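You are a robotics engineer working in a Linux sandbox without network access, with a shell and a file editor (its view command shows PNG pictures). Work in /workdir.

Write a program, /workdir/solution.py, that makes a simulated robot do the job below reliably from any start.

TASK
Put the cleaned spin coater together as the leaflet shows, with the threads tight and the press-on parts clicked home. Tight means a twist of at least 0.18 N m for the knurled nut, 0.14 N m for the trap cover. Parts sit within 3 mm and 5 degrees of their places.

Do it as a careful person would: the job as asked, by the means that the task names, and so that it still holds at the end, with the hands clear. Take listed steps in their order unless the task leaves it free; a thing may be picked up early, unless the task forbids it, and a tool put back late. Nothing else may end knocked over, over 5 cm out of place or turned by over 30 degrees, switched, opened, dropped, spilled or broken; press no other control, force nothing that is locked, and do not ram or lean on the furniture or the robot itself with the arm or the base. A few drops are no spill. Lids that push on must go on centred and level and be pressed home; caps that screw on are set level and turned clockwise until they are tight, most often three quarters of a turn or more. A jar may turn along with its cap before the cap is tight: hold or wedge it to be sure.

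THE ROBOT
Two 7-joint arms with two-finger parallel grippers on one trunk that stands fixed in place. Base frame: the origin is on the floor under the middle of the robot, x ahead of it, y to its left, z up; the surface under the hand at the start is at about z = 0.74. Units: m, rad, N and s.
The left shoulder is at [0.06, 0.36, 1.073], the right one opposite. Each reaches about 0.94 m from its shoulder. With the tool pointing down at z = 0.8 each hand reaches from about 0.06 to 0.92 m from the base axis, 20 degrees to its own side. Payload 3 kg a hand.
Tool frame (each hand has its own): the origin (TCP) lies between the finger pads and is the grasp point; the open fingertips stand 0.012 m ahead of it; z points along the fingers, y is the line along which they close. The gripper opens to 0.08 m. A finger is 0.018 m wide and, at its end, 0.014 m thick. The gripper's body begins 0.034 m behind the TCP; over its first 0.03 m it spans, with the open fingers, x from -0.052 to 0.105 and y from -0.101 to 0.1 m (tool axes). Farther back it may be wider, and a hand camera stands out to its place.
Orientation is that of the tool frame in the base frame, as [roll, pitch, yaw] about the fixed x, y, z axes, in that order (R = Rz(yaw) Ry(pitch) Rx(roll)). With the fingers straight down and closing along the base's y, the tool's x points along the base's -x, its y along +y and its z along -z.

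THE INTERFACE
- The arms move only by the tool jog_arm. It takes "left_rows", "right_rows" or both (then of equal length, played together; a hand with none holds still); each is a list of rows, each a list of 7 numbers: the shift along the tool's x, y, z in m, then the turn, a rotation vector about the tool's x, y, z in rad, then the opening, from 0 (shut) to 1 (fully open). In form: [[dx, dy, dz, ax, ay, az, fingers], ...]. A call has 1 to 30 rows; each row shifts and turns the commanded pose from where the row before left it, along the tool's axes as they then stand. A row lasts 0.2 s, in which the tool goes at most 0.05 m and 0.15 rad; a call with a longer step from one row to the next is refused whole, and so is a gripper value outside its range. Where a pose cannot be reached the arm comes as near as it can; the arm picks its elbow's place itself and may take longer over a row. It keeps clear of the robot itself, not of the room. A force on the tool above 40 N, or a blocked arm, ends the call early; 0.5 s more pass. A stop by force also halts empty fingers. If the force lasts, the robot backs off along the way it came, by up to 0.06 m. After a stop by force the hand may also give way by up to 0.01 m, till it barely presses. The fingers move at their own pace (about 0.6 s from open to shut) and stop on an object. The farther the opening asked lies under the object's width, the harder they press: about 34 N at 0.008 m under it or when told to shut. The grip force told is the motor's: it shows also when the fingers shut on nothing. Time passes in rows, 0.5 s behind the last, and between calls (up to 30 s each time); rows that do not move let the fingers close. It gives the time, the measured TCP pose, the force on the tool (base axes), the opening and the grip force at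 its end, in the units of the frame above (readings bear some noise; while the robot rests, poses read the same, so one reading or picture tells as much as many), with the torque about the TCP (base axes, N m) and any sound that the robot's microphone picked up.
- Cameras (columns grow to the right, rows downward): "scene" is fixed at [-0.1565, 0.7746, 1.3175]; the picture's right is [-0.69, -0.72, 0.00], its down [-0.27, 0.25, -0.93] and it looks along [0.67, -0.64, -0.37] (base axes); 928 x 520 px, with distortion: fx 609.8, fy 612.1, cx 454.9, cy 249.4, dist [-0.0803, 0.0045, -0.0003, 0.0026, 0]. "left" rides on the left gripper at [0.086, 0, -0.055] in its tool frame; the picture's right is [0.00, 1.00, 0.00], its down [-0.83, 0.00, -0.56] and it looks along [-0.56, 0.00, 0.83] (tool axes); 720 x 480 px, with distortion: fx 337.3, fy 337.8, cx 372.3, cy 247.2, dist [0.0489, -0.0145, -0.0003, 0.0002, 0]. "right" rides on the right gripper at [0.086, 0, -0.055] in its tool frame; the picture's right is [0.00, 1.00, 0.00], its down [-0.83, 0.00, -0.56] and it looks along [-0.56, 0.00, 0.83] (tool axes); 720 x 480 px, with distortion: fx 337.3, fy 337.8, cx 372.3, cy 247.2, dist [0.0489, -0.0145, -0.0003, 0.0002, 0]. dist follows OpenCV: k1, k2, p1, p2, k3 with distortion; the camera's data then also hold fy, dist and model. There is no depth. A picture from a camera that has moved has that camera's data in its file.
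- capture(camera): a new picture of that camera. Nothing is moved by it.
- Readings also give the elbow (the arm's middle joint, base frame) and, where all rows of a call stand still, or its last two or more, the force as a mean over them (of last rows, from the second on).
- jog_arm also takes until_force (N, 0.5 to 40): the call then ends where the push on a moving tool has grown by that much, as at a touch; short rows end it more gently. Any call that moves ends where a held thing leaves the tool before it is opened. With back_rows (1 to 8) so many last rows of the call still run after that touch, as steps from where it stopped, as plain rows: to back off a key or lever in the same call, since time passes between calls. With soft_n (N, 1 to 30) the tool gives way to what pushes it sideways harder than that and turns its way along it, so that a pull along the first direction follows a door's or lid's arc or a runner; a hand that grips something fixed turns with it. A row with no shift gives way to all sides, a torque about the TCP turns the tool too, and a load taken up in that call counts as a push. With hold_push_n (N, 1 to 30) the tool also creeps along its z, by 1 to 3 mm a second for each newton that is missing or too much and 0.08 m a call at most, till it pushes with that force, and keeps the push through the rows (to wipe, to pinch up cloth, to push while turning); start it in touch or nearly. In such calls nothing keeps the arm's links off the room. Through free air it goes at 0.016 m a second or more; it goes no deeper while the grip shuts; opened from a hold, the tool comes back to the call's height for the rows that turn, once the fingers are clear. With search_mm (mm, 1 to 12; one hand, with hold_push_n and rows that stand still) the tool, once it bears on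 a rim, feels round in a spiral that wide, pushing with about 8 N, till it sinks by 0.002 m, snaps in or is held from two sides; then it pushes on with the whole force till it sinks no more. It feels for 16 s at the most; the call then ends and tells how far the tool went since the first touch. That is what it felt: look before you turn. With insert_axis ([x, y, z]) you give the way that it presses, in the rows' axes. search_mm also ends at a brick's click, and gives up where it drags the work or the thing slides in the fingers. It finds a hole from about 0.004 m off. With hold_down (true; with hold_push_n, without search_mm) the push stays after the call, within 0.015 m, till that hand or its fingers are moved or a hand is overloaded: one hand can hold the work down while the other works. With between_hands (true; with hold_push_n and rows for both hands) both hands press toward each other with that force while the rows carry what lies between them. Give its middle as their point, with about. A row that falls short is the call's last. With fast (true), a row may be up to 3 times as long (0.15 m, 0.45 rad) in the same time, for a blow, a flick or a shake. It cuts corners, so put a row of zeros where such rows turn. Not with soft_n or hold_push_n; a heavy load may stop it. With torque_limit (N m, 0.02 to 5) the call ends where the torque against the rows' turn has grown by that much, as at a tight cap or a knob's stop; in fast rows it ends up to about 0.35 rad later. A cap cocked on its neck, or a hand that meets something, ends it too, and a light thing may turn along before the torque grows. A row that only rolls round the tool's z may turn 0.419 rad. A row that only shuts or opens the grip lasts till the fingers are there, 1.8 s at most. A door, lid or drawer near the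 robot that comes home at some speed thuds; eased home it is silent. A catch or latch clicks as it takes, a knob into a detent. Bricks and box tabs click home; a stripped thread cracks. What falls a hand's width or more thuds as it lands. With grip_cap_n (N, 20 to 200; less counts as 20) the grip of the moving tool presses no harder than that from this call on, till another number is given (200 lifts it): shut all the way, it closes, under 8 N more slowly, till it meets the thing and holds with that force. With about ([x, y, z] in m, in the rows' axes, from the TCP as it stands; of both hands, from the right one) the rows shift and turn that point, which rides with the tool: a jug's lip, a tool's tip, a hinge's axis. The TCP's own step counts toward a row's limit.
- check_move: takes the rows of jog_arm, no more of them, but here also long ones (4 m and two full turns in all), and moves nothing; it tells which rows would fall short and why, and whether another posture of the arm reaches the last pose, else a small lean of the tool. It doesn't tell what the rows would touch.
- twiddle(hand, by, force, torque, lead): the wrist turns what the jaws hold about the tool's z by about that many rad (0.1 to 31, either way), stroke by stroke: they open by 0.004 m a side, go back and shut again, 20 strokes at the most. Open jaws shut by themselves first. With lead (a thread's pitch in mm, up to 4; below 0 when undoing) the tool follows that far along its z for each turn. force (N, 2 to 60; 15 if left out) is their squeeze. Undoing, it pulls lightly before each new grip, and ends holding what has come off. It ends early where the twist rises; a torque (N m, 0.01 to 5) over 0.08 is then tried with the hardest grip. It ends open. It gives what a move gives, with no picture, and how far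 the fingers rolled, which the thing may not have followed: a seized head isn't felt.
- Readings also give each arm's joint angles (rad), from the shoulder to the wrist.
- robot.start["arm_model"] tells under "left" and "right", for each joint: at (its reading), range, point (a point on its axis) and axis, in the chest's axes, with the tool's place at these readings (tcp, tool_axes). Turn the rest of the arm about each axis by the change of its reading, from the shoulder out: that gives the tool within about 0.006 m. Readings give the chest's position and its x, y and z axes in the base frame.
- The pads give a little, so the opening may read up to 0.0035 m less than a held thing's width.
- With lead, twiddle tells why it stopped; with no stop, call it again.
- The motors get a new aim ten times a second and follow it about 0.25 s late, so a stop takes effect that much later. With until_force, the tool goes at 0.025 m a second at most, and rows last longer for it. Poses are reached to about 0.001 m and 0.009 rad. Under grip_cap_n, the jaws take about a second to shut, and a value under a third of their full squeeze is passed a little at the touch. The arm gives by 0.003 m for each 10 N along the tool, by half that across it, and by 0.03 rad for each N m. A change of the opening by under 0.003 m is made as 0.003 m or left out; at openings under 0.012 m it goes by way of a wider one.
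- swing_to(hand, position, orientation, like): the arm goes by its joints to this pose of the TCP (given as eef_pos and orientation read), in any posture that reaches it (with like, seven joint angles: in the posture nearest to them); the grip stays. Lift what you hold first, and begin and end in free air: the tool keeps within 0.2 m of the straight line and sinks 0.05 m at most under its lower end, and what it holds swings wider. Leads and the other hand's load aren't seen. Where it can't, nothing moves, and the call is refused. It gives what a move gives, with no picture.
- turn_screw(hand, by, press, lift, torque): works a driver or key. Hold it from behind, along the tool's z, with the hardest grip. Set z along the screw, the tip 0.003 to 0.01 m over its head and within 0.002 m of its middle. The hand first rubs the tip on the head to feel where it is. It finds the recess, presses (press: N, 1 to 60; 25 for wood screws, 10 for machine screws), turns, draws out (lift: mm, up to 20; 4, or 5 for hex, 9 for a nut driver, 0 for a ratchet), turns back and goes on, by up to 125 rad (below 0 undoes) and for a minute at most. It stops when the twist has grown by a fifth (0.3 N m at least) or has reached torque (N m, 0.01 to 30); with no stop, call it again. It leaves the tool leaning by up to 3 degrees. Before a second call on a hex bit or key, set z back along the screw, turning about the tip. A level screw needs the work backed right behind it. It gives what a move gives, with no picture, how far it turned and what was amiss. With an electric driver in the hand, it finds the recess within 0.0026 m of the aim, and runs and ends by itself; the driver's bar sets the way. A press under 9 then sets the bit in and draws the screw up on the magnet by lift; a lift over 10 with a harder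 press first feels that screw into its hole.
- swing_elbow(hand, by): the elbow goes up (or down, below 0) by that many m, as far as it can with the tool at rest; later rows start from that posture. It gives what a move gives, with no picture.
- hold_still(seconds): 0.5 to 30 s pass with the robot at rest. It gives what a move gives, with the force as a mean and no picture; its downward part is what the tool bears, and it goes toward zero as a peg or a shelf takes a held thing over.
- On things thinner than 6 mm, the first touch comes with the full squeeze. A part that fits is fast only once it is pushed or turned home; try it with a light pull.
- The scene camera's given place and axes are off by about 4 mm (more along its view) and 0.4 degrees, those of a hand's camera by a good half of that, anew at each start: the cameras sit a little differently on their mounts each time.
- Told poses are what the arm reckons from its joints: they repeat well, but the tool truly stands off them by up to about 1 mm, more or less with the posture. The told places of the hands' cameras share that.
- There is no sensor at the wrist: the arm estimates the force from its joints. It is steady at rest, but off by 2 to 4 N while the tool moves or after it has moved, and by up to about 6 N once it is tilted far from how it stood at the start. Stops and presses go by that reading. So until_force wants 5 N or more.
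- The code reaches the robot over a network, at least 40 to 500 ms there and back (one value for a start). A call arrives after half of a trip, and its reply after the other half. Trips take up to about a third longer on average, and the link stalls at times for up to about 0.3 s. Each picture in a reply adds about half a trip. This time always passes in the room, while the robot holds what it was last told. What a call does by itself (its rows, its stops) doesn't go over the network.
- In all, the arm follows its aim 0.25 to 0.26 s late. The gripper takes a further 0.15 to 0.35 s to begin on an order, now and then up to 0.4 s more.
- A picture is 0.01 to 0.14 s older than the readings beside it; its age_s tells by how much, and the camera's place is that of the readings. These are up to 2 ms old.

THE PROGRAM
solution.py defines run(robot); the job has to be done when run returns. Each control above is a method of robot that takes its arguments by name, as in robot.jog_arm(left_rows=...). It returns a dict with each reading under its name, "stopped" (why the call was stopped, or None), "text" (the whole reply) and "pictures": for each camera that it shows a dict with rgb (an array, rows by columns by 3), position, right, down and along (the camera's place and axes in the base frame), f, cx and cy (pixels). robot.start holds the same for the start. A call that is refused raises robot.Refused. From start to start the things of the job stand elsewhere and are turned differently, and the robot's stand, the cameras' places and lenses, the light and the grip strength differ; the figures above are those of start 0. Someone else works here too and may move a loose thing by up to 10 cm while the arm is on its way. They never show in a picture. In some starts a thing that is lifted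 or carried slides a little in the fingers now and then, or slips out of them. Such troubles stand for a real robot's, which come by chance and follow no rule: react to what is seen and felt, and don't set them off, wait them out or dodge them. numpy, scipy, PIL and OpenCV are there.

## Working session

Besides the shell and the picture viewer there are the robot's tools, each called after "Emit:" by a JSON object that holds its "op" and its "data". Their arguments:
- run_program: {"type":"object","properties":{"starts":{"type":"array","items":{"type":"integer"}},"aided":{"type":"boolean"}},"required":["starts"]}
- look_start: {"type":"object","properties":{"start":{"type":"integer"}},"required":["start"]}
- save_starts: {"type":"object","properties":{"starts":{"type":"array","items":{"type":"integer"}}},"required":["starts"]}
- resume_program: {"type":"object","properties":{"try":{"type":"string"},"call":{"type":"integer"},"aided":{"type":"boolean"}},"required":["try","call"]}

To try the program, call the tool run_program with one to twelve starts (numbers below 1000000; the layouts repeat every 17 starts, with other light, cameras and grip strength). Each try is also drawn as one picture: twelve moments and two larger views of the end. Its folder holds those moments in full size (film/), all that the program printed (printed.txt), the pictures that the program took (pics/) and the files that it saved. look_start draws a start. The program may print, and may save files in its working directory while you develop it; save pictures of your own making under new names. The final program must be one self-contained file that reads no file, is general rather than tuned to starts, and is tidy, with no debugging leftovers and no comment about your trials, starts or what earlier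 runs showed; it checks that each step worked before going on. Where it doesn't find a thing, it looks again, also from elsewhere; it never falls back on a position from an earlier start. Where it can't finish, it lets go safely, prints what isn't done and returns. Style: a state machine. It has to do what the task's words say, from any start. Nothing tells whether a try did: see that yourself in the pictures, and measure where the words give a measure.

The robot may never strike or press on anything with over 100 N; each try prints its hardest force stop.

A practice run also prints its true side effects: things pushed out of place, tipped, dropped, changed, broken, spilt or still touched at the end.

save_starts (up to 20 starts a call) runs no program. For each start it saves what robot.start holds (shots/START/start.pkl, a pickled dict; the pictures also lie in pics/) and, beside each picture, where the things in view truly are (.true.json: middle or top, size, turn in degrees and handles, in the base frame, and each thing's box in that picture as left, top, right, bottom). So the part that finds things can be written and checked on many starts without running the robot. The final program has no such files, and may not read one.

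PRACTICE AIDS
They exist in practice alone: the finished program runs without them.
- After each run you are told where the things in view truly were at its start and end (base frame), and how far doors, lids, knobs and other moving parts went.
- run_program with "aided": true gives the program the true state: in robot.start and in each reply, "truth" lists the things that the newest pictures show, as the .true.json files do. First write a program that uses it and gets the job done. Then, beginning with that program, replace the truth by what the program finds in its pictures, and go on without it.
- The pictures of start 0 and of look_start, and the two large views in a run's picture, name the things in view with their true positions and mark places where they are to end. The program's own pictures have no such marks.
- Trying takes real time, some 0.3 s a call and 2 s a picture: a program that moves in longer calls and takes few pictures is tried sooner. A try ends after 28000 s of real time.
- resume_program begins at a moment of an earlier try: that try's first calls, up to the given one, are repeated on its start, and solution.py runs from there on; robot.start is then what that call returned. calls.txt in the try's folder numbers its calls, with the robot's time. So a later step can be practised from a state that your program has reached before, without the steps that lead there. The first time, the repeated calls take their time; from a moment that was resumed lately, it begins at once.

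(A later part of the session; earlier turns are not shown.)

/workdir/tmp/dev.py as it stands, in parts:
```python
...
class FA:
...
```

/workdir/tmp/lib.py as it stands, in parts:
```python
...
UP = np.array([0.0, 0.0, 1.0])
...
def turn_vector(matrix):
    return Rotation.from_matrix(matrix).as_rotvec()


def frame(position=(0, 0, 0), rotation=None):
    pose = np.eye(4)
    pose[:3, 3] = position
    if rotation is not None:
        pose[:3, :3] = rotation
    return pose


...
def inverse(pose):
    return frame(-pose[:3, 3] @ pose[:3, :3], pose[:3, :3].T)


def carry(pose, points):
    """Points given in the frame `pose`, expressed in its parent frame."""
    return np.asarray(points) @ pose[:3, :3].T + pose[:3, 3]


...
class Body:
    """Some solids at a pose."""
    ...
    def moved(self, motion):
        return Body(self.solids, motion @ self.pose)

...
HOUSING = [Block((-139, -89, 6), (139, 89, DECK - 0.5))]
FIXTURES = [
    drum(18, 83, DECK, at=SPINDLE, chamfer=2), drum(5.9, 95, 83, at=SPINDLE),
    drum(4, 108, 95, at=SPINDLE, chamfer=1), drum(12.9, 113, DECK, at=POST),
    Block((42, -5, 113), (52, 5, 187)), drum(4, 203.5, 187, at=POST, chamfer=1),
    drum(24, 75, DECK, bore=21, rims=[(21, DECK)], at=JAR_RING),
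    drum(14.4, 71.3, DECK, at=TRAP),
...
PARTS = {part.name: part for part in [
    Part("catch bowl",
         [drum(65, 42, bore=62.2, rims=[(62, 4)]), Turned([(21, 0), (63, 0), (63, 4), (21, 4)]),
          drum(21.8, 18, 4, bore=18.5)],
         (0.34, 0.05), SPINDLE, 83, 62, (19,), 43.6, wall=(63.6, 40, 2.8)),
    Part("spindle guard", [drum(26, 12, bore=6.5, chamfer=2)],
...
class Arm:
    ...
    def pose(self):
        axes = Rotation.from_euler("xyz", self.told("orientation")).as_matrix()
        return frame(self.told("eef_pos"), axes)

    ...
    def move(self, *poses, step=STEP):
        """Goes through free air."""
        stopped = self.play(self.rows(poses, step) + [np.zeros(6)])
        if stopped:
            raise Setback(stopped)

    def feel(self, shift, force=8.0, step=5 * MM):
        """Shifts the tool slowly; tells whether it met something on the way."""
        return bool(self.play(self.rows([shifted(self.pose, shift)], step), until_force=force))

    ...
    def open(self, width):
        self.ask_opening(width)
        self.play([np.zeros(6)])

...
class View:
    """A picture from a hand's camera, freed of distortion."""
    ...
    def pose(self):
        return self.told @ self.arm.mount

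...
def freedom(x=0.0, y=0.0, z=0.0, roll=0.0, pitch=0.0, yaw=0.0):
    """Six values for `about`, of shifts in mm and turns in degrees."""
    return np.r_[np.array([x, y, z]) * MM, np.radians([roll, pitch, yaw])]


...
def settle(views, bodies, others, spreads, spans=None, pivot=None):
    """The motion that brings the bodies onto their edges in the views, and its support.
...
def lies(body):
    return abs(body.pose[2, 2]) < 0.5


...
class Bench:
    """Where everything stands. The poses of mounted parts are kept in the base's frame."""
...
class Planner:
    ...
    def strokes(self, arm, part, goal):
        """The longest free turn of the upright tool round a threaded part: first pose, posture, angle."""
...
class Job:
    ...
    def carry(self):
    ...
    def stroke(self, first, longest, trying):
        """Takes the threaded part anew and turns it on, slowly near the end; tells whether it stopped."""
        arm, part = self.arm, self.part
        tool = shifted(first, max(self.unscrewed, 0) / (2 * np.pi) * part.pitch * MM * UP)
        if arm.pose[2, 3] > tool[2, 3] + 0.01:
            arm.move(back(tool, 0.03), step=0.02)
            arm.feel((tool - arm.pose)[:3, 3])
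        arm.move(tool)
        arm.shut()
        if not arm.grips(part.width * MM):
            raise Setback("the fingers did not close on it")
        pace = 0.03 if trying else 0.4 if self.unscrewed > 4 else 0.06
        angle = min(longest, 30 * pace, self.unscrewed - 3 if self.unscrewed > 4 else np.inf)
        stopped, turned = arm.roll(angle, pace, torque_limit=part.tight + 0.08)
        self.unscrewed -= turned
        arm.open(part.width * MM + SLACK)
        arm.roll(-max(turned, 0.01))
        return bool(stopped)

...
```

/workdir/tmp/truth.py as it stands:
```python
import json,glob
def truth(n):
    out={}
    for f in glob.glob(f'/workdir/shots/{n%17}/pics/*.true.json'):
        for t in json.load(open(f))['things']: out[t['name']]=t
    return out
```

View /workdir/runs/014_start1/film.png

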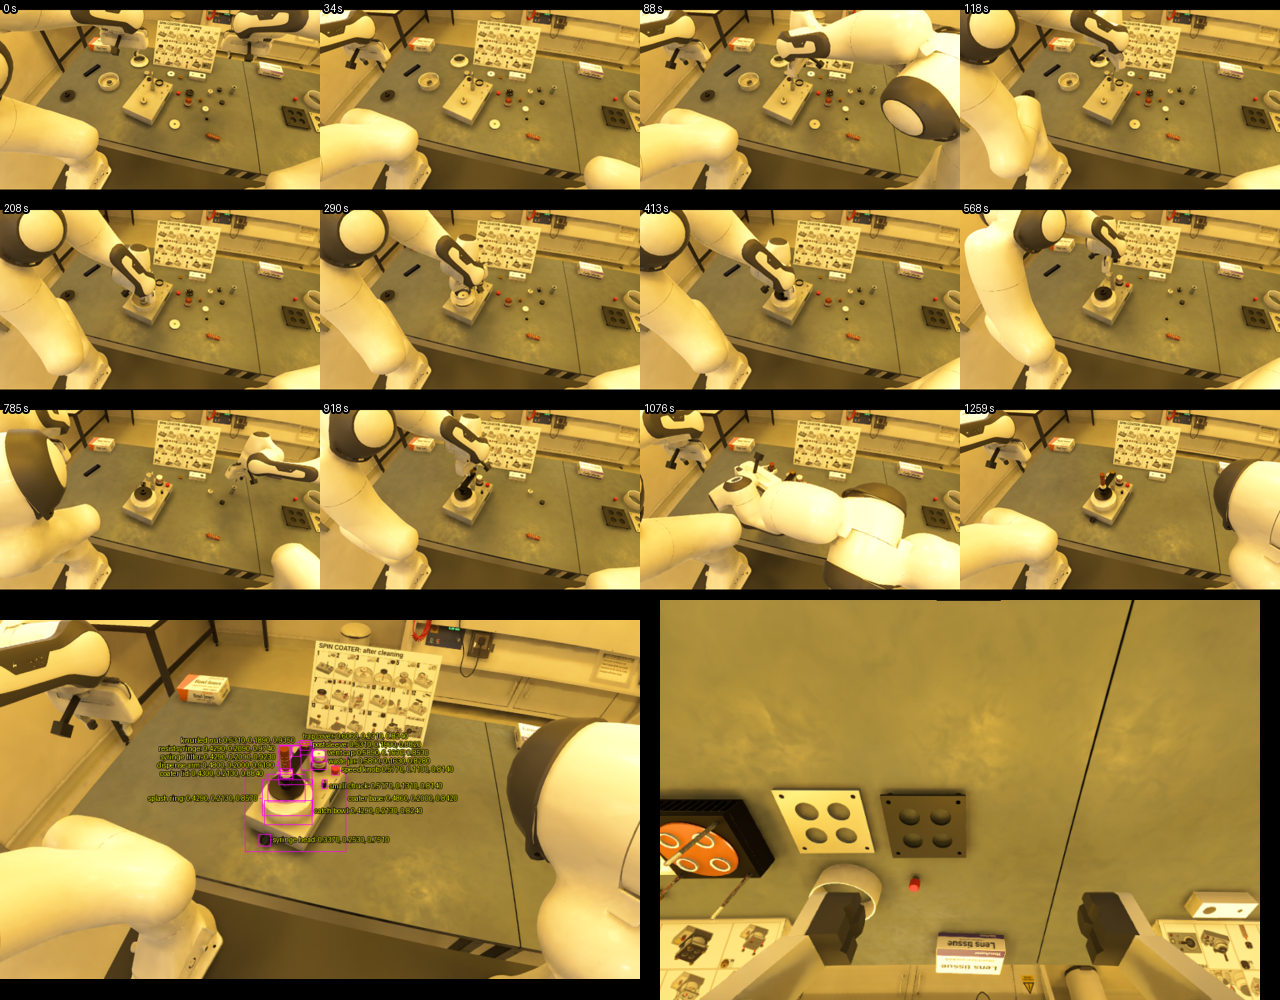

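```bash
cd /workdir; tail -n +151 runs/014_start1/log.txt | grep -v "^APPROACH\|^RELEASE\|^INSPECT\|truth-held" | sed 's/deg \[[-0. ]*\]//; s/ call=[0-9]*//; s/(\(left\|right\) hand)//; s/; the c *//; s/until_force/uf/; s/torque_limit/tl/; s/the torque grew by the amount asked/TQ/' | grep -v "^GRASP\|play {'uf': 8.0} [67]  F" | cut -c1-150
```

```text
    fit refit d [0.1 0.  0.1]  sup 0.69 n 161
    fit refit d [-0.3 -0.2  0. ]  sup 0.65 n 30
    hold [-4.8 -0.  17.2] op 23.0 gf 40.6
CARRY speed knob t=428 pic=80
    fit has_slid d [-0.   0.1 -0.1]  sup 0.69 n 44
    fit refit_base d [ 0.2 -0.1 -0. ]  sup 0.69 n 715
    room 7.0 q [ 0.7  0.4 -0.2  2.  -0.2  0.9 -0.8] planned [ 0.6  0.4 -0.   2.  -0.2  0.9 -0.8]
INSERT speed knob t=430 pic=81
    play {'uf': 8.0} 5 foot 66.3 off [-0.2  0.2] F [-2.   0.3 -0.2] Mz 0.06 op 23.0  row 5 : TOUCH
    play {'uf': 22} 12 foot 66.3 off [ 0.4 -0.2] F [-1.8  0.   1.7] Mz 0.00 op 23.0  row 9 : TOUCH
    play {'uf': 29} 12 foot 64.7 off [0.2 0.1] F [-1.5 -0.3  0.8] Mz -0.03 op 23.0 snap row 12 : TOUCH; the  
    fit refit_base d [ 0.2  0.  -0.1]  sup 0.70 n 564
    fit refit d [ 0.1 -0.3  0. ]  sup 0.71 n 91
    mounted speed knob [ 0.2 -0.2 -0. ] 
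CHOOSE waste jar t=445 pic=82
    plan left tilt 0 room 7.0 final True q [ 0.7  0.5 -0.   2.   0.   0.6 -0.3] cpu 0
    fit refit d [-0.  1.  0.]  sup 0.64 n 236
    fit refit d [-0.  -0.2 -0.3]  sup 0.61 n 486
    fit refit d [ 0.2 -0.   0. ]  sup 0.58 n 182
    hold [-0.  -0.7 32.4] op 39.1 gf 40.9
CARRY waste jar t=456 pic=85
    fit has_slid d [-0.   0.3  0.3]  sup 0.57 n 183
    fit refit_base d [-0.3 -0.1 -0.2]  sup 0.69 n 962
    room 7.0 q [ 0.6  0.3 -0.2  2.1  0.1  0.7 -0.6] planned [ 0.4  0.3  0.   2.1 -0.   0.7 -0.6]
INSERT waste jar t=460 pic=86
    play {'uf': 8.0} 5 foot 71.4 off [0.3 0. ] F [-0.6  2.7  1.7] Mz -0.16 op 39.1  row 4 : TOUCH
    play {'hold_push_n': 10, 'search_mm': 4} 10 foot 62.7 off [-1.3  0.9] F [-3.   3.3  9.6] Mz 0.14 op 39.1   
    play {'uf': 8.0} 1 foot 62.7 off [-1.5  0.7] F [-0.4  0.3  0.3] Mz 0.13 op 39.1  row 1 : TOUCH
    fit refit_base d [-0.1  0.4  0.3]  sup 0.67 n 727
    fit refit d [0.2 0.3 0. ]  sup 0.70 n 233
    mounted waste jar [-1.3  0.4  0. ] 
CHOOSE bronze element t=487 pic=87
    plan left tilt 0 room 7.0 final True q [ 0.7  0.7 -0.   1.7  0.   0.7 -0.5] cpu 0
    fit refit d [0.3 0.1 0. ]  sup 0.76 n 101
    fit refit d [0.  0.2 0.6]  sup 0.74 n 202
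    fit refit d [-0.6 -0.2  0. ]  sup 0.52 n 47
    hold [-0.2 -0.2 19.4] op 16.8 gf 41.3
CARRY bronze element t=500 pic=90
    fit has_slid d [-0.  -0.2  0.4]  sup 0.65 n 49
    fit refit_base d [-0.2 -0.3 -0.1]  sup 0.67 n 1046
    room 7.0 q [ 0.4  0.3 -0.2  2.1  0.1  0.7 -0.4] planned [ 0.2  0.3  0.   2.1  0.   0.7 -0.4]
INSERT bronze element t=503 pic=91
    play {'uf': 8.0} 5 foot 72.1 off [ 1.  -0.3] F [-1.6  1.6  1.7] Mz 0.27 op 16.8  row 5 : TOUCH
    fit refit_base d [ 0.1 -0.1 -0. ]  sup 0.65 n 977
    fit refit d [ 0.3 -0.3  0. ]  sup 0.68 n 101
    mounted bronze element [ 1.2 -0.2  0. ] 
CHOOSE vent cap t=512 pic=92
    plan left tilt 0 room 7.0 final True q [ 0.8  0.7 -0.   1.8  0.   0.7 -0.4] cpu 0
    fit refit d [ 0.5 -0.3  0. ]  sup 0.77 n 150
    fit refit d [-0.   0.3  0.5]  sup 0.71 n 300
    fit refit d [ 0.3 -0.9  0. ]  sup 0.60 n 102
    hold [-1.  0. 14.] op 35.0 gf 40.8
CARRY vent cap t=526 pic=95
    fit has_slid d [ 0.  -0.5  0. ]  sup 0.49 n 104
    fit refit_base d [0.1 0.2 0.2] deg [0.  0.  0.1] sup 0.69 n 1149
    fit refit d [ 0.1 -0.2  0. ]  sup 0.76 n 235
    room 7.0 q [ 0.5  0.3 -0.1  2.1  0.   0.8 -0.6] planned [ 0.4  0.3  0.   2.1 -0.   0.8 -0.6]
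INSERT vent cap t=529 pic=96
    play {'uf': 8.0} 4 foot 104.7 off [-0.1 -0.5] F [ 1.8 -0.6  3.5] Mz 0.03 op 35.0  row 4 : TOUCH
    play {'uf': 22} 11 foot 103.5 off [ 1.1 -0.8] F [ 2.8 -0.7  3.8] Mz 0.03 op 35.0 snap row 11 : TOUCH; the  
    fit refit_base d [ 0.  -0.1  0. ]  sup 0.66 n 1093
    fit refit d [-0.4  0.4  0. ]  sup 0.72 n 151
    mounted vent cap [-0.5  0.1  0. ] 
CHOOSE trap cover t=541 pic=97
    plan left tilt 0 room 7.0 final True q [ 0.1  0.6 -0.   1.9  0.   0.7 -0.4] cpu 0
    fit refit d [-0.4  0.3  0. ]  sup 0.63 n 162
    fit refit d [ 0.1 -0.1 -0.1]  sup 0.63 n 323
    fit refit d [ 0.4 -1.1  0. ]  sup 0.58 n 105
    hold [-0.4 -0.6 38.3] op 35.9 gf 41.5
CARRY trap cover t=552 pic=100
    fit has_slid d [0.  0.2 0.2]  sup 0.58 n 105
    fit refit_base d [-0.1  0.1  0. ] deg [ 0.   0.  -0.1] sup 0.69 n 1056
    room 7.0 q [ 0.4  0.3 -0.2  2.1  0.1  0.7 -0.4] planned [ 0.2  0.3  0.   2.1  0.   0.7 -0.3]
INSERT trap cover t=555 pic=101
    play {'uf': 8.0} 3 foot 67.2 off [ 0.5 -0.4] F [0.3 1.7 1.8] Mz 0.04 op 35.9  row 3 : TOUCH
    fit refit_base d [ 0.2  0.1 -0.1]  sup 0.63 n 969
    fit refit d [-0.7  0.8  0. ]  sup 0.71 n 162
    mounted trap cover [-0.5  0.2  4.5] 
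CHOOSE trap cover t=563 pic=102
SCREW trap cover t=563 pic=102
    fit refit_base d [0.4 0.5 0.5] deg [0.  0.  0.1] sup 0.66 n 1170
    play {'tl': 0.22000000000000003} 5  F [ 3.  -2.3 -0.6] Mz 0.26 op 35.4   18.8
    play {'tl': 0.22000000000000003} 5  F [3.9 0.9 0.1] Mz 0.07 op 35.2   17.1
    play {'tl': 0.22000000000000003} 5  F [4.4 1.1 2.8] Mz -0.05 op 35.4   15.3
    play {'tl': 0.22000000000000003} 5  F [-0.6  1.4  0.5] Mz 0.10 op 35.9   13.5
    play {'tl': 0.22000000000000003} 5  F [-0.8  2.4  1.4] Mz 0.09 op 36.1   11.7
    play {'tl': 0.22000000000000003} 5  F [ 1.  -1.7  1.1] Mz 0.19 op 36.3   9.9
    play {'tl': 0.22000000000000003} 5  F [3.4 0.  0. ] Mz 0.09 op 36.1   8.1
    play {'tl': 0.22000000000000003} 5  F [0.8 0.3 1.4] Mz 0.20 op 35.9  row 5 : TQommanded pose is n 6.3
    play {'tl': 0.22000000000000003} 30  F [3.  2.  1.7] Mz 0.08 op 35.4   4.5
    play {'tl': 0.22000000000000003} 30  F [0.  2.3 1.8] Mz 0.14 op 36.1   3.7
    play {'tl': 0.22000000000000003} 30  F [ 0.2  0.2 -0.1] Mz 0.00 op 35.7  row 4 : TQommanded pose is n 2.1
    play {'tl': 0.22000000000000003} 30  F [-1.5  1.6  0.5] Mz -0.19 op 36.3  row 3 : TQommanded pose is n 1.9
CHOOSE small chuck t=679 pic=103
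    plan right tilt -15 room 7.0 final True q [ 0.5  0.2 -0.   2.8 -0.  -0.1  0. ] cpu 2
    fit refit d [-0.6 -0.1  0. ]  sup 0.69 n 161
    fit refit d [ 0.2  0.2 -0.1]  sup 0.66 n 322
    fit refit d [0.2 0.  0. ]  sup 0.58 n 117
    hold [ 4.8  0.2 22.7] op 13.8 gf 40.7
CARRY small chuck t=700 pic=106
    fit has_slid d [-0.  -0.1  0.2]  sup 0.55 n 117
    fit refit_base d [-0.9 -1.5 -0.5] deg [ 0.   0.  -0.2] sup 0.60 n 1478
    room 7.0 q [ 2.9 -1.5 -1.6  1.8 -1.5  1.3 -0. ] planned [ 0.7  0.5  0.1  1.9  0.2  0.6 -0.9]
INSERT small chuck t=705 pic=107
    play {'uf': 8.0} 5 foot 62.6 off [-0.3  0.6] F [0.3 0.3 1.1] Mz -0.15 op 13.8  row 5 : TOUCH; the  
    fit refit_base d [-0.1 -0.3  0. ] deg [ 0.   0.  -0.2] sup 0.61 n 1055
    fit refit d [ 0.3 -0.8  0. ]  sup 0.71 n 161
    mounted small chuck [ 0.1  0.1 -0. ] 
CHOOSE medium chuck t=715 pic=108
    plan left tilt -15 room 7.0 final True q [ 0.7  1.1  0.   1.1  0.   0.7 -0.2] cpu 1
    fit refit d [0.5 0.6 0. ]  sup 0.84 n 349
    fit refit d [-0.2  0.4  0.5]  sup 0.83 n 664
    fit refit d [ 1.8 -2.   0. ]  sup 0.83 n 242
    hold [ 4.4 -0.1 23. ] op 30.6 gf 40.5
CARRY medium chuck t=745 pic=111
    fit has_slid d [-0.   0.4  0.1]  sup 0.85 n 287
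    fit refit_base d [1.  2.  0.1] deg [0.  0.  0.2] sup 0.62 n 1334
    room 5.8 q [-0.3  0.2  0.5  2.3  0.1  0.8 -2.4] planned [ 0.1  0.2  0.1  2.3  0.2  0.9 -2.5]
INSERT medium chuck t=752 pic=112
    play {'uf': 8.0} 5 foot 74.0 off [0.5 0. ] F [-1.5  2.   1.2] Mz 0.40 op 30.6  row 3 : TOUCH
    play {'hold_push_n': 10, 'search_mm': 4} 10 foot 61.9 off [-2.5 -0.9] F [-0.7  2.4  0.2] Mz 0.46 op 30.6  row 10 : it sank and bears again, or is 
    play {'uf': 8.0} 1 foot 61.9 off [-2.3 -0.8] F [-0.8  2.4  0.6] Mz 0.47 op 30.6  row 1 : TOUCH
    fit refit_base d [-0.   0.2  0.4] deg [0.  0.  0.1] sup 0.63 n 1030
    fit refit d [1.7 0.8 0. ]  sup 0.85 n 350
    mounted medium chuck [-0.4 -0.4 -0. ] 
CHOOSE post sleeve t=767 pic=113
    plan right tilt 0 room 7.0 final True q [ 0.1  0.5  0.   2.  -0.   0.7 -0.4] cpu 0
    fit refit d [-0.5 -0.3  0. ]  sup 0.74 n 178
    fit refit d [-0.  0.  0.]  sup 0.65 n 357
    fit refit d [ 0.2 -0.   0. ]  sup 0.51 n 131
    hold [-0.3  0.2 59.7] op 23.5 gf 41.4
CARRY post sleeve t=793 pic=116
    fit has_slid d [-0.  -0.2 -0.1]  sup 0.52 n 132
    fit refit_base d [-0.4 -1.1 -0.5] deg [ 0.   0.  -0.1] sup 0.69 n 1753
    room 7.0 q [ 1.3  0.7 -0.7  1.2  0.4  1.4 -0.7] planned [ 0.9  0.6  0.   1.2 -0.   1.3 -0.5]
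INSERT post sleeve t=803 pic=117
    play {'uf': 8.0} 17 foot 113.0 off [0.2 0.7] F [-1.6  0.2  2.7] Mz -0.15 op 23.2  row 17 : TOUCH; the 
    fit refit_base d [-0.3 -0.2 -0.1] deg [ 0.   0.  -0.1] sup 0.68 n 1783
    fit refit d [-0.2 -0.2  0. ]  sup 0.59 n 164
    mounted post sleeve [ 0.1  0.8 -0. ] 
CHOOSE dispense arm t=815 pic=118
    plan left tilt 0 room 7.0 final True q [-0.5  0.8 -0.   1.6  0.   0.8 -0.8] cpu 0
    fit refit d [-0.4 -0.5  0. ]  sup 0.78 n 158
    fit refit d [ 0.2 -0.  -0.2]  sup 0.76 n 316
    fit refit d [ 0.8 -0.8  0. ] deg [ 0.   0.  -0.3] sup 0.75 n 121
    hold [-24.8  -0.8  14.4] op 27.6 gf 40.8
CARRY dispense arm t=839 pic=121
    fit has_slid d [ 0.   0.2 -0.1]  sup 0.74 n 122
    fit refit_base d [-0.1  0.7 -0.1]  sup 0.73 n 299
    room 7.0 q [-0.   0.1  0.4  2.2 -0.   0.9  0.1] planned [ 0.3  0.1 -0.   2.2 -0.   0.9  0.1]
INSERT dispense arm t=844 pic=122
    play {'uf': 8.0} 5 foot 184.5 off [ 0.9 -0.5] F [ 1.2  1.2 -1.5] Mz 0.16 op 27.6  row 3 : TOUCH
    play {'hold_push_n': 10, 'search_mm': 4} 10 foot 170.5 off [ 1. -1.] F [1.8 3.9 1.2] Mz 0.18 op 27.6  row 10 : it sank and bears again, or is held
    play {'uf': 8.0} 1 foot 170.5 off [ 1. -1.] F [1.6 3.6 1.7] Mz 0.15 op 27.6  row 1 : TOUCH
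    fit refit_base d [ 0.2 -0.   0. ] deg [0.  0.  0.1] sup 0.75 n 826
    fit refit d [-1.6  0.4  0. ] deg [0.  0.  0.6] sup 0.66 n 149
    mounted dispense arm [-0.6 -0.1 -0. ] 0.3
CHOOSE knurled nut t=860 pic=123
    plan left tilt 0 room 7.0 final True q [ 0.4  0.9 -0.   1.3  0.   0.9 -0.4] cpu 0
    fit refit d [-0.   0.5  0. ]  sup 0.67 n 117
    fit refit d [ 0.   0.1 -0. ]  sup 0.63 n 240
    fit refit d [-0.3 -0.4  0. ]  sup 0.60 n 80
    hold [-0.1 -0.4 15. ] op 26.2 gf 40.6
CARRY knurled nut t=873 pic=126
    fit has_slid d [ 0.   0.2 -0. ]  sup 0.53 n 80
    fit refit_base d [-0.3  0.2  0.2]  sup 0.70 n 1163
    room 7.0 q [-0.  -0.   0.4  2.3  0.   0.9 -0.4] planned [ 0.4 -0.   0.   2.3 -0.   0.9 -0.4]
INSERT knurled nut t=876 pic=127
    play {'uf': 8.0} 4 foot 194.0 off [-0.  -0.2] F [-0.7  0.4  2.2] Mz 0.30 op 26.2  row 4 : TOUCH
    fit refit_base d [-0.1  0.2  0.1] deg [ 0.   0.  -0.1] sup 0.68 n 1023
    fit refit d [-0.6  0.7  0. ]  sup 0.69 n 115
    mounted knurled nut [-0.6  0.1  7.5] 
CHOOSE knurled nut t=885 pic=128
SCREW knurled nut t=885 pic=128
    fit refit_base d [-0.1 -0.8 -0.2]  sup 0.69 n 1756
    play {'tl': 0.26} 12  F [3.8 1.9 1.2] Mz 0.25 op 26.0   37.7
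    play {'tl': 0.26} 12  F [4.  0.  0.3] Mz 0.17 op 25.1   33.0
    play {'tl': 0.26} 12  F [1.6 1.3 0.9] Mz 0.21 op 26.2  row 7 : TQommanded pose is n 28.3
    play {'tl': 0.26} 30  F [-0.8  4.2  1.4] Mz 0.15 op 26.0   25.9
    play {'tl': 0.26} 12  F [3.  0.1 1. ] Mz 0.17 op 25.8   25.0
    play {'tl': 0.26} 12  F [6.  0.8 1.8] Mz 0.32 op 26.0   20.3
    play {'tl': 0.26} 12  F [1.8 0.9 0.5] Mz 0.21 op 25.1   15.5
    play {'tl': 0.26} 12  F [6.5 2.8 0.9] Mz 0.23 op 26.0   10.8
    play {'tl': 0.26} 8  F [1.  1.  1.2] Mz 0.08 op 25.3   6.1
    play {'tl': 0.26} 30  F [-1.8  3.   1. ] Mz 0.26 op 25.3   3.0
    play {'tl': 0.26} 30  F [0.2 1.3 1.5] Mz 0.25 op 25.5  row 24 : TQommanded pose is  1.2
    play {'tl': 0.26} 30  F [1.9 0.3 0. ] Mz -0.09 op 25.1  row 3 : TQommanded pose is n -0.2
CHOOSE syringe filter t=1023 pic=129
    plan left tilt 0 room 7.0 final True q [ 0.7  1.  -0.   1.2  0.   1.  -0.3] cpu 1
    fit refit d [0.3 0.3 0. ]  sup 0.76 n 176
    fit refit d [-0.1  0.3  0.7]  sup 0.65 n 356
    fit refit d [ 0.2 -0.5  0. ]  sup 0.49 n 138
    hold [-0.6 -0.1 36.4] op 28.5 gf 40.7
CARRY syringe filter t=1036 pic=132
    fit has_slid d [ 0.  -0.   0.4]  sup 0.62 n 139
    fit refit_base d [0.3 0.1 0.1] deg [0.  0.  0.1] sup 0.74 n 1144
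    fit refit d [0.8 0.5 0. ] deg [ 0.   0.  -0.8] sup 0.72 n 153
    room 5.9 q [ 0.1 -0.4  0.3  2.6  0.1  0.9  0. ] planned [ 0.4 -0.3 -0.   2.6  0.   0.9  0.1]
INSERT syringe filter t=1040 pic=133
    play {'uf': 8.0} 8 foot 162.3 off [ 0.4 -0.4] F [-1.1  1.9  3.1] Mz 0.25 op 28.5  row 8 : TOUCH
    fit refit_base d [-0.4  0.   0. ]  sup 0.73 n 1378
    fit refit d [ 0.2 -0.3  0. ]  sup 0.78 n 158
    mounted syringe filter [ 1.2  0.2 -0. ] 
CHOOSE resist syringe t=1050 pic=134
    plan right tilt -0 room 7.0 final True q [ 0.6  0.  -0.   2.9 -0.   0.2 -0.8] cpu 1
    fit refit d [-0.7 -0.6  0. ] deg [0.  0.  0.2] sup 0.59 n 338
    fit refit d [ 0.4  0.1 -0.2]  sup 0.54 n 636
    fit refit d [-0.   0.5  0. ] deg [ 0.   0.  -0.1] sup 0.47 n 169
    hold [-45.6  -0.4   2.8] op 20.5 gf 41.0
CARRY resist syringe t=1071 pic=137
    MOVE ERR 85.7 mm 139 mrad [ 1.7  0.8 -0.5  1.4 -1.   1.5 -1.1]
    fit has_slid d [0.  0.6 0.4]  sup 0.66 n 170
    fit refit_base d [ 0.6 -0.7 -0.2] deg [ 0.   0.  -0.1] sup 0.63 n 376
    fit refit d [0. 0. 0.]  sup 0.00 n 0
    room 7.0 q [ 1.7  0.8 -0.5  1.4 -1.   1.5 -1.1] planned [ 1.6  1.  -0.2  1.1 -1.3  1.7 -1.1]
INSERT resist syringe t=1076 pic=138
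    play {'uf': 8.0} 3 foot 197.5 off [0.1 1. ] F [-0.6 -0.7  7.9] Mz -0.07 op 20.5   
    play {'uf': 22} 11 foot 196.2 off [0.  1.5] F [-0.6 -1.7  3.7] Mz 0.06 op 20.5 snap row 11 : TOUCH; the 
    fit refit_base d [-0.3  0.2 -0.1] deg [ 0.   0.  -0.3] sup 0.66 n 785
    fit refit d [-0.  -1.2  0. ]  sup 0.73 n 327
    mounted resist syringe [ 1.5  0.4 -0. ] 
CHOOSE syringe head t=1090 pic=139
    plan right tilt 0 room 7.0 final True q [ 0.3  0.4  0.   2.3 -0.   0.5 -0.4] cpu 1
    MOVE ERR 522.6 mm 2377 mrad [ 2.3  1.5 -1.4  1.6 -0.1  1.1 -1.4]
    fit refit d [-2.1  1.8  0. ]  sup 0.61 n 138
    play {} 28  F [-4.8  1.8  4.7] Mz 0.17 op 38.4 pop row 6 : the force on the tool passed its limit at 65 N (the reading 
  !!SETBACK stopped in row 6 : the force on the tool passed its limit at 65 N (the readings are from after the stop)ommanded pose is now the measured 
RECOVER syringe head t=1097 pic=140
    MOVE ERR 27.7 mm 16 mrad [ 2.3  1.4 -1.3  1.6 -0.1  1.2 -1.1]
SURVEY syringe head t=1098 pic=140
    MOVE ERR 779.5 mm 2525 mrad [ 2.3  1.4 -1.3  1.6 -0.1  1.2 -1.1]
    play {} 8  F [0.7 0.9 1. ] Mz 0.25 op 80.0  row 8 : the force on the tool passed its limit at 41 N (the reading 
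  !!SETBACK stopped in row 8 : the force on the tool passed its limit at 41 N (the readings are from after the stop) (hand on the other arm)ommanded p
RECOVER syringe head t=1122 pic=147
SURVEY syringe head t=1122 pic=147
    MOVE ERR 4.3 mm 10 mrad [ 1.5  0.9 -2.3  2.6  0.7  1.4 -1.3]
    fit refit_base d [-0.   0.5  0. ] deg [0.  0.  0.3] sup 0.62 n 11604
FIND syringe head t=1190 pic=165
    missing [] 3 base [485.6 200.6 740.1] -13.6
CHOOSE syringe head t=1190 pic=165
    plan left tilt 0 room 7.0 final True q [ 0.8  1.1 -0.   1.   0.   1.1 -0.4] cpu 1
    fit refit d [0.6 0.3 0. ]  sup 0.79 n 138
    fit refit d [ 0.1 -0.1 -0. ]  sup 0.76 n 272
    fit refit d [ 0.1 -0.5  0. ]  sup 0.66 n 82
    hold [-0.4 -0.  13.6] op 28.1 gf 40.9
CARRY syringe head t=1220 pic=168
    fit has_slid d [ 0.  -0.1  0.2]  sup 0.67 n 82
    fit refit_base d [0.1 0.1 0. ]  sup 0.54 n 1768
    fit refit d [-2.6 -2.3  0. ]  sup 0.23 n 318
    room 6.5 q [ 0.8 -0.5 -0.4  2.5 -0.2  1.1 -0.2] planned [ 0.4 -0.4  0.   2.5  0.   1.1 -0.4]
INSERT syringe head t=1225 pic=169
    play {'uf': 8.0} 3 foot 273.6 off [-0.2  0. ] F [-0.9  0.9  0.5] Mz 0.19 op 28.1  row 3 : TOUCH
    play {'hold_push_n': 10, 'search_mm': 4} 10 foot 271.7 off [-4.1  0.1] F [0.5 0.3 9.8] Mz 0.20 op 28.1   
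    play {'uf': 8.0} 2 foot 270.4 off [-4.4  0.5] F [-0.3  0.6  1.3] Mz 0.09 op 28.1 snap row 2 : TOUCH
    play {} 1  F [-1.2  0.3  1.1] Mz 0.22 op 35.2 thud, thud  
    fit refit_base d [-0.1  0.2  0.2] deg [ 0.   0.  -0.1] sup 0.60 n 1768
    fit refit d [2.  0.7 0. ]  sup 0.24 n 138
    mounted syringe head [-1.   0.9 -0. ] 
CHOOSE  t=1252 pic=170
FINISH  t=1252 pic=170
```

```bash
cd /workdir
cat > tmp/rp.py <<'EOF'
from dev import *
def load(run):
    meta=pickle.load(open(f'runs/{run}/meta.pkl','rb'))
    fs=sorted((f for f in glob.glob(f'runs/{run}/pics/*.png') if not os.path.basename(f).startswith('000')),key=lambda f:int(os.path.basename(f).split('_')[0]))
    for m,f in zip(meta,fs): m['file']=f
    return meta
def view(m,mount=None):
    p=json.load(open(m['file'][:-4]+'.json')); p['rgb']=cv2.imread(m['file'])[:,:,::-1]
    a=FA(); a.mount=m['mount'] if mount is None else mount; a.opening=m['opening']; a.pose=m['tool']; v=View(p,a); v.name=os.path.basename(m['file']); return v
def bench(m):
    return Bench(Body(HOUSING+FIXTURES,m['base']),[],{k:Body(PARTS[k].solids,p) for k,p in m['loose'].items()},dict(m['mounted']))
def dd(motion,pivot):
    d=inverse(pivot)@motion@pivot; return np.r_[d[:3,3]*1e3,np.degrees(turn_vector(d[:3,:3]))].round(1)
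EOF
cat > tmp/h1.py <<'EOF'
from rp import *
import sys
M=load(sys.argv[1])
for i,m in enumerate(M):
    if m['state']=='carry' and M[i-1]['state']=='grasp':
        out=[]
        for mm in (M[i-1],m):
            v=view(mm); b=Body(PARTS[m['part']].solids,v.tool@m['hold']); piv=frame(v.tool[:3,3],np.transpose([np.cross(v.tool[:3,1],-UP),v.tool[:3,1],-UP])) if not lies(b) and abs(v.tool[2,2])>.6 else v.tool
            mo,s=settle([v],[b],[],freedom(2,1,0.1,pitch=4),freedom(x=2,pitch=8),piv); foot=carry(inverse(piv),b.moved(mo).pose[:3,3])-carry(inverse(piv),b.pose[:3,3])
            out.append('%s foot %s s%.2f'%(dd(mo,piv)[[0,1,4]],(foot*1e3).round(1)[:2],s))
        print('%-18s'%m['part'],' | '.join(out))
EOF
python3 tmp/h1.py 014_start1; grep -n -A12 "INSERT fragment" runs/014_start8/log.txt | cut -c1-150 | head -14; grep "MOVE ERR" runs/014_start8/log.txt | head -3; grep -c . runs/014_start1/calls.txt; sed -n 585,590p runs/014_start1/calls.txt | cut -c1-200
```

```text
catch bowl         [0. 0. 0.] foot [0. 0.] s0.73 | [-0.8  0.4 -0.2] foot [-0.8  0.5] s0.66
spindle guard      [ 0.   0.1 -0.1] foot [-0. -0.] s0.78 | [-0.6  0.2 -0.3] foot [-0.7  0.2] s0.58
large chuck        [-0.   0.   0.1] foot [0.  0.2] s0.89 | [ 0.6 -0.4  0.5] foot [ 0.8 -0.5] s0.87
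fragment adapter   [-0.  -0.  -0.4] foot [-0.1 -0. ] s0.76 | [ 0.1  0.  -0.3] foot [0.  0.1] s0.71
splash ring        [-0.  -0.2  0.1] foot [0.  0.1] s0.79 | [0.2 0.2 0.1] foot [0.3 0.8] s0.57
lid                [-0.2 -0.2 -0.6] foot [-0.5  0.3] s0.63 | [-0.2  0.  -0.5] foot [-0.4  1. ] s0.54
speed knob         [ 0.  -0.1 -0.2] foot [-0.  -0.2] s0.43 | [-0.1  0.  -0.6] foot [-0.3  0.1] s0.69
waste jar          [-0.1  0.2 -0.7] foot [-0.5 -0.2] s0.56 | [-0.1  0.4 -1.3] foot [-0.8  0.2] s0.60
bronze element     [ 0.  -0.1 -0.3] foot [-0.1  0.2] s0.54 | [ 0.6 -0.4 -0.3] foot [ 0.5 -0.1] s0.66
vent cap           [-0.4 -0.  -1.8] foot [-0.8 -0.3] s0.67 | [-0.2 -0.5 -1.5] foot [-0.5 -0.7] s0.52
trap cover         [ 0.5  0.  -1. ] foot [-0.2  0.1] s0.63 | [ 0.8  0.  -1. ] foot [0.1 0.2] s0.66
small chuck        [ 0.1 -0.1  0.9] foot [0.4 0.3] s0.58 | [ 0.5 -0.1  0.8] foot [0.8 0.2] s0.53
medium chuck       [ 0.   0.1 -0.3] foot [-0.1 -0.3] s0.72 | [ 0.3  0.5 -0.3] foot [0.2 0.2] s0.83
post sleeve        [-0.  -0.2 -0.4] foot [-0.4  0.2] s0.52 | [-0.1 -0.2 -0.4] foot [-0.5 -0.1] s0.52
dispense arm       [-0. -0.  0.] foot [-0. -0.] s0.75 | [-0.2  0.2  0. ] foot [-0.2 -0. ] s0.72
knurled nut        [ 0.  -0.1 -0.8] foot [-0.2 -0.2] s0.61 | [-0.1  0.1 -0.5] foot [-0.2  0.1] s0.52
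syringe filter     [-0.1  0.  -0.6] foot [-0.5  0.8] s0.46 | [0.5 0.2 0.5] foot [0.9 1.4] s0.50
resist syringe     [-0.1 -0.  -0.2] foot [-0.1 -0. ] s0.47 | [0.7 0.4 0.4] foot [0.8 0.4] s0.64
syringe head       [ 0.2  0.  -1.4] foot [-0.2 -0. ] s0.68 | [ 0.3 -0.1 -0.5] foot [ 0.2 -0.1] s0.68
87:INSERT fragment adapter t=273 call=130 pic=47
88-    play {'until_force': 8.0} 3 foot 111.1 off [ 0.5 -0.2] F [-2.3 -1.6  6.1] Mz 0.13 op 56.5   
89-RELEASE fragment adapter t=279 call=134 pic=47
90-INSPECT fragment adapter t=282 call=136 pic=47
91-    fit refit_base d [ 0.4 -0.7  0.4] deg [ 0.   0.  -0.3] sup 0.65 n 836
92-    fit refit d [-3.  -1.4  0. ] deg [0. 0. 0.] sup 0.48 n 204
93-  !!SETBACK it sits off its place
94-RECOVER fragment adapter t=282 call=137 pic=48
95-SURVEY fragment adapter t=284 call=138 pic=48
96-    fit refit_base d [-0.4  0.4 -1.7] deg [ 0.   0.  -0.2] sup 0.63 n 12681
97-FIND fragment adapter t=346 call=181 pic=66
98-    missing ['fragment adapter'] 3 base [560.6  36.8 739.7] -179.8
99-CHOOSE fragment adapter t=346 call=181 pic=66
    MOVE ERR 3.7 mm 9 mrad [ 0.4 -1.  -0.9  2.6 -0.7  1.4 -0. ]
    MOVE ERR 84.5 mm 3 mrad [ 2.9 -1.2 -1.6  1.  -1.2  1.8  0.7]
    MOVE ERR 85.1 mm 5 mrad [ 2.9 -1.2 -1.6  1.  -1.2  1.8  0.7]
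664
585 1106.4 s jog_arm
586 1106.6 s capture
587 1108.7 s jog_arm
588 1108.9 s capture
589 1111.1 s jog_arm
590 1111.3 s capture
```

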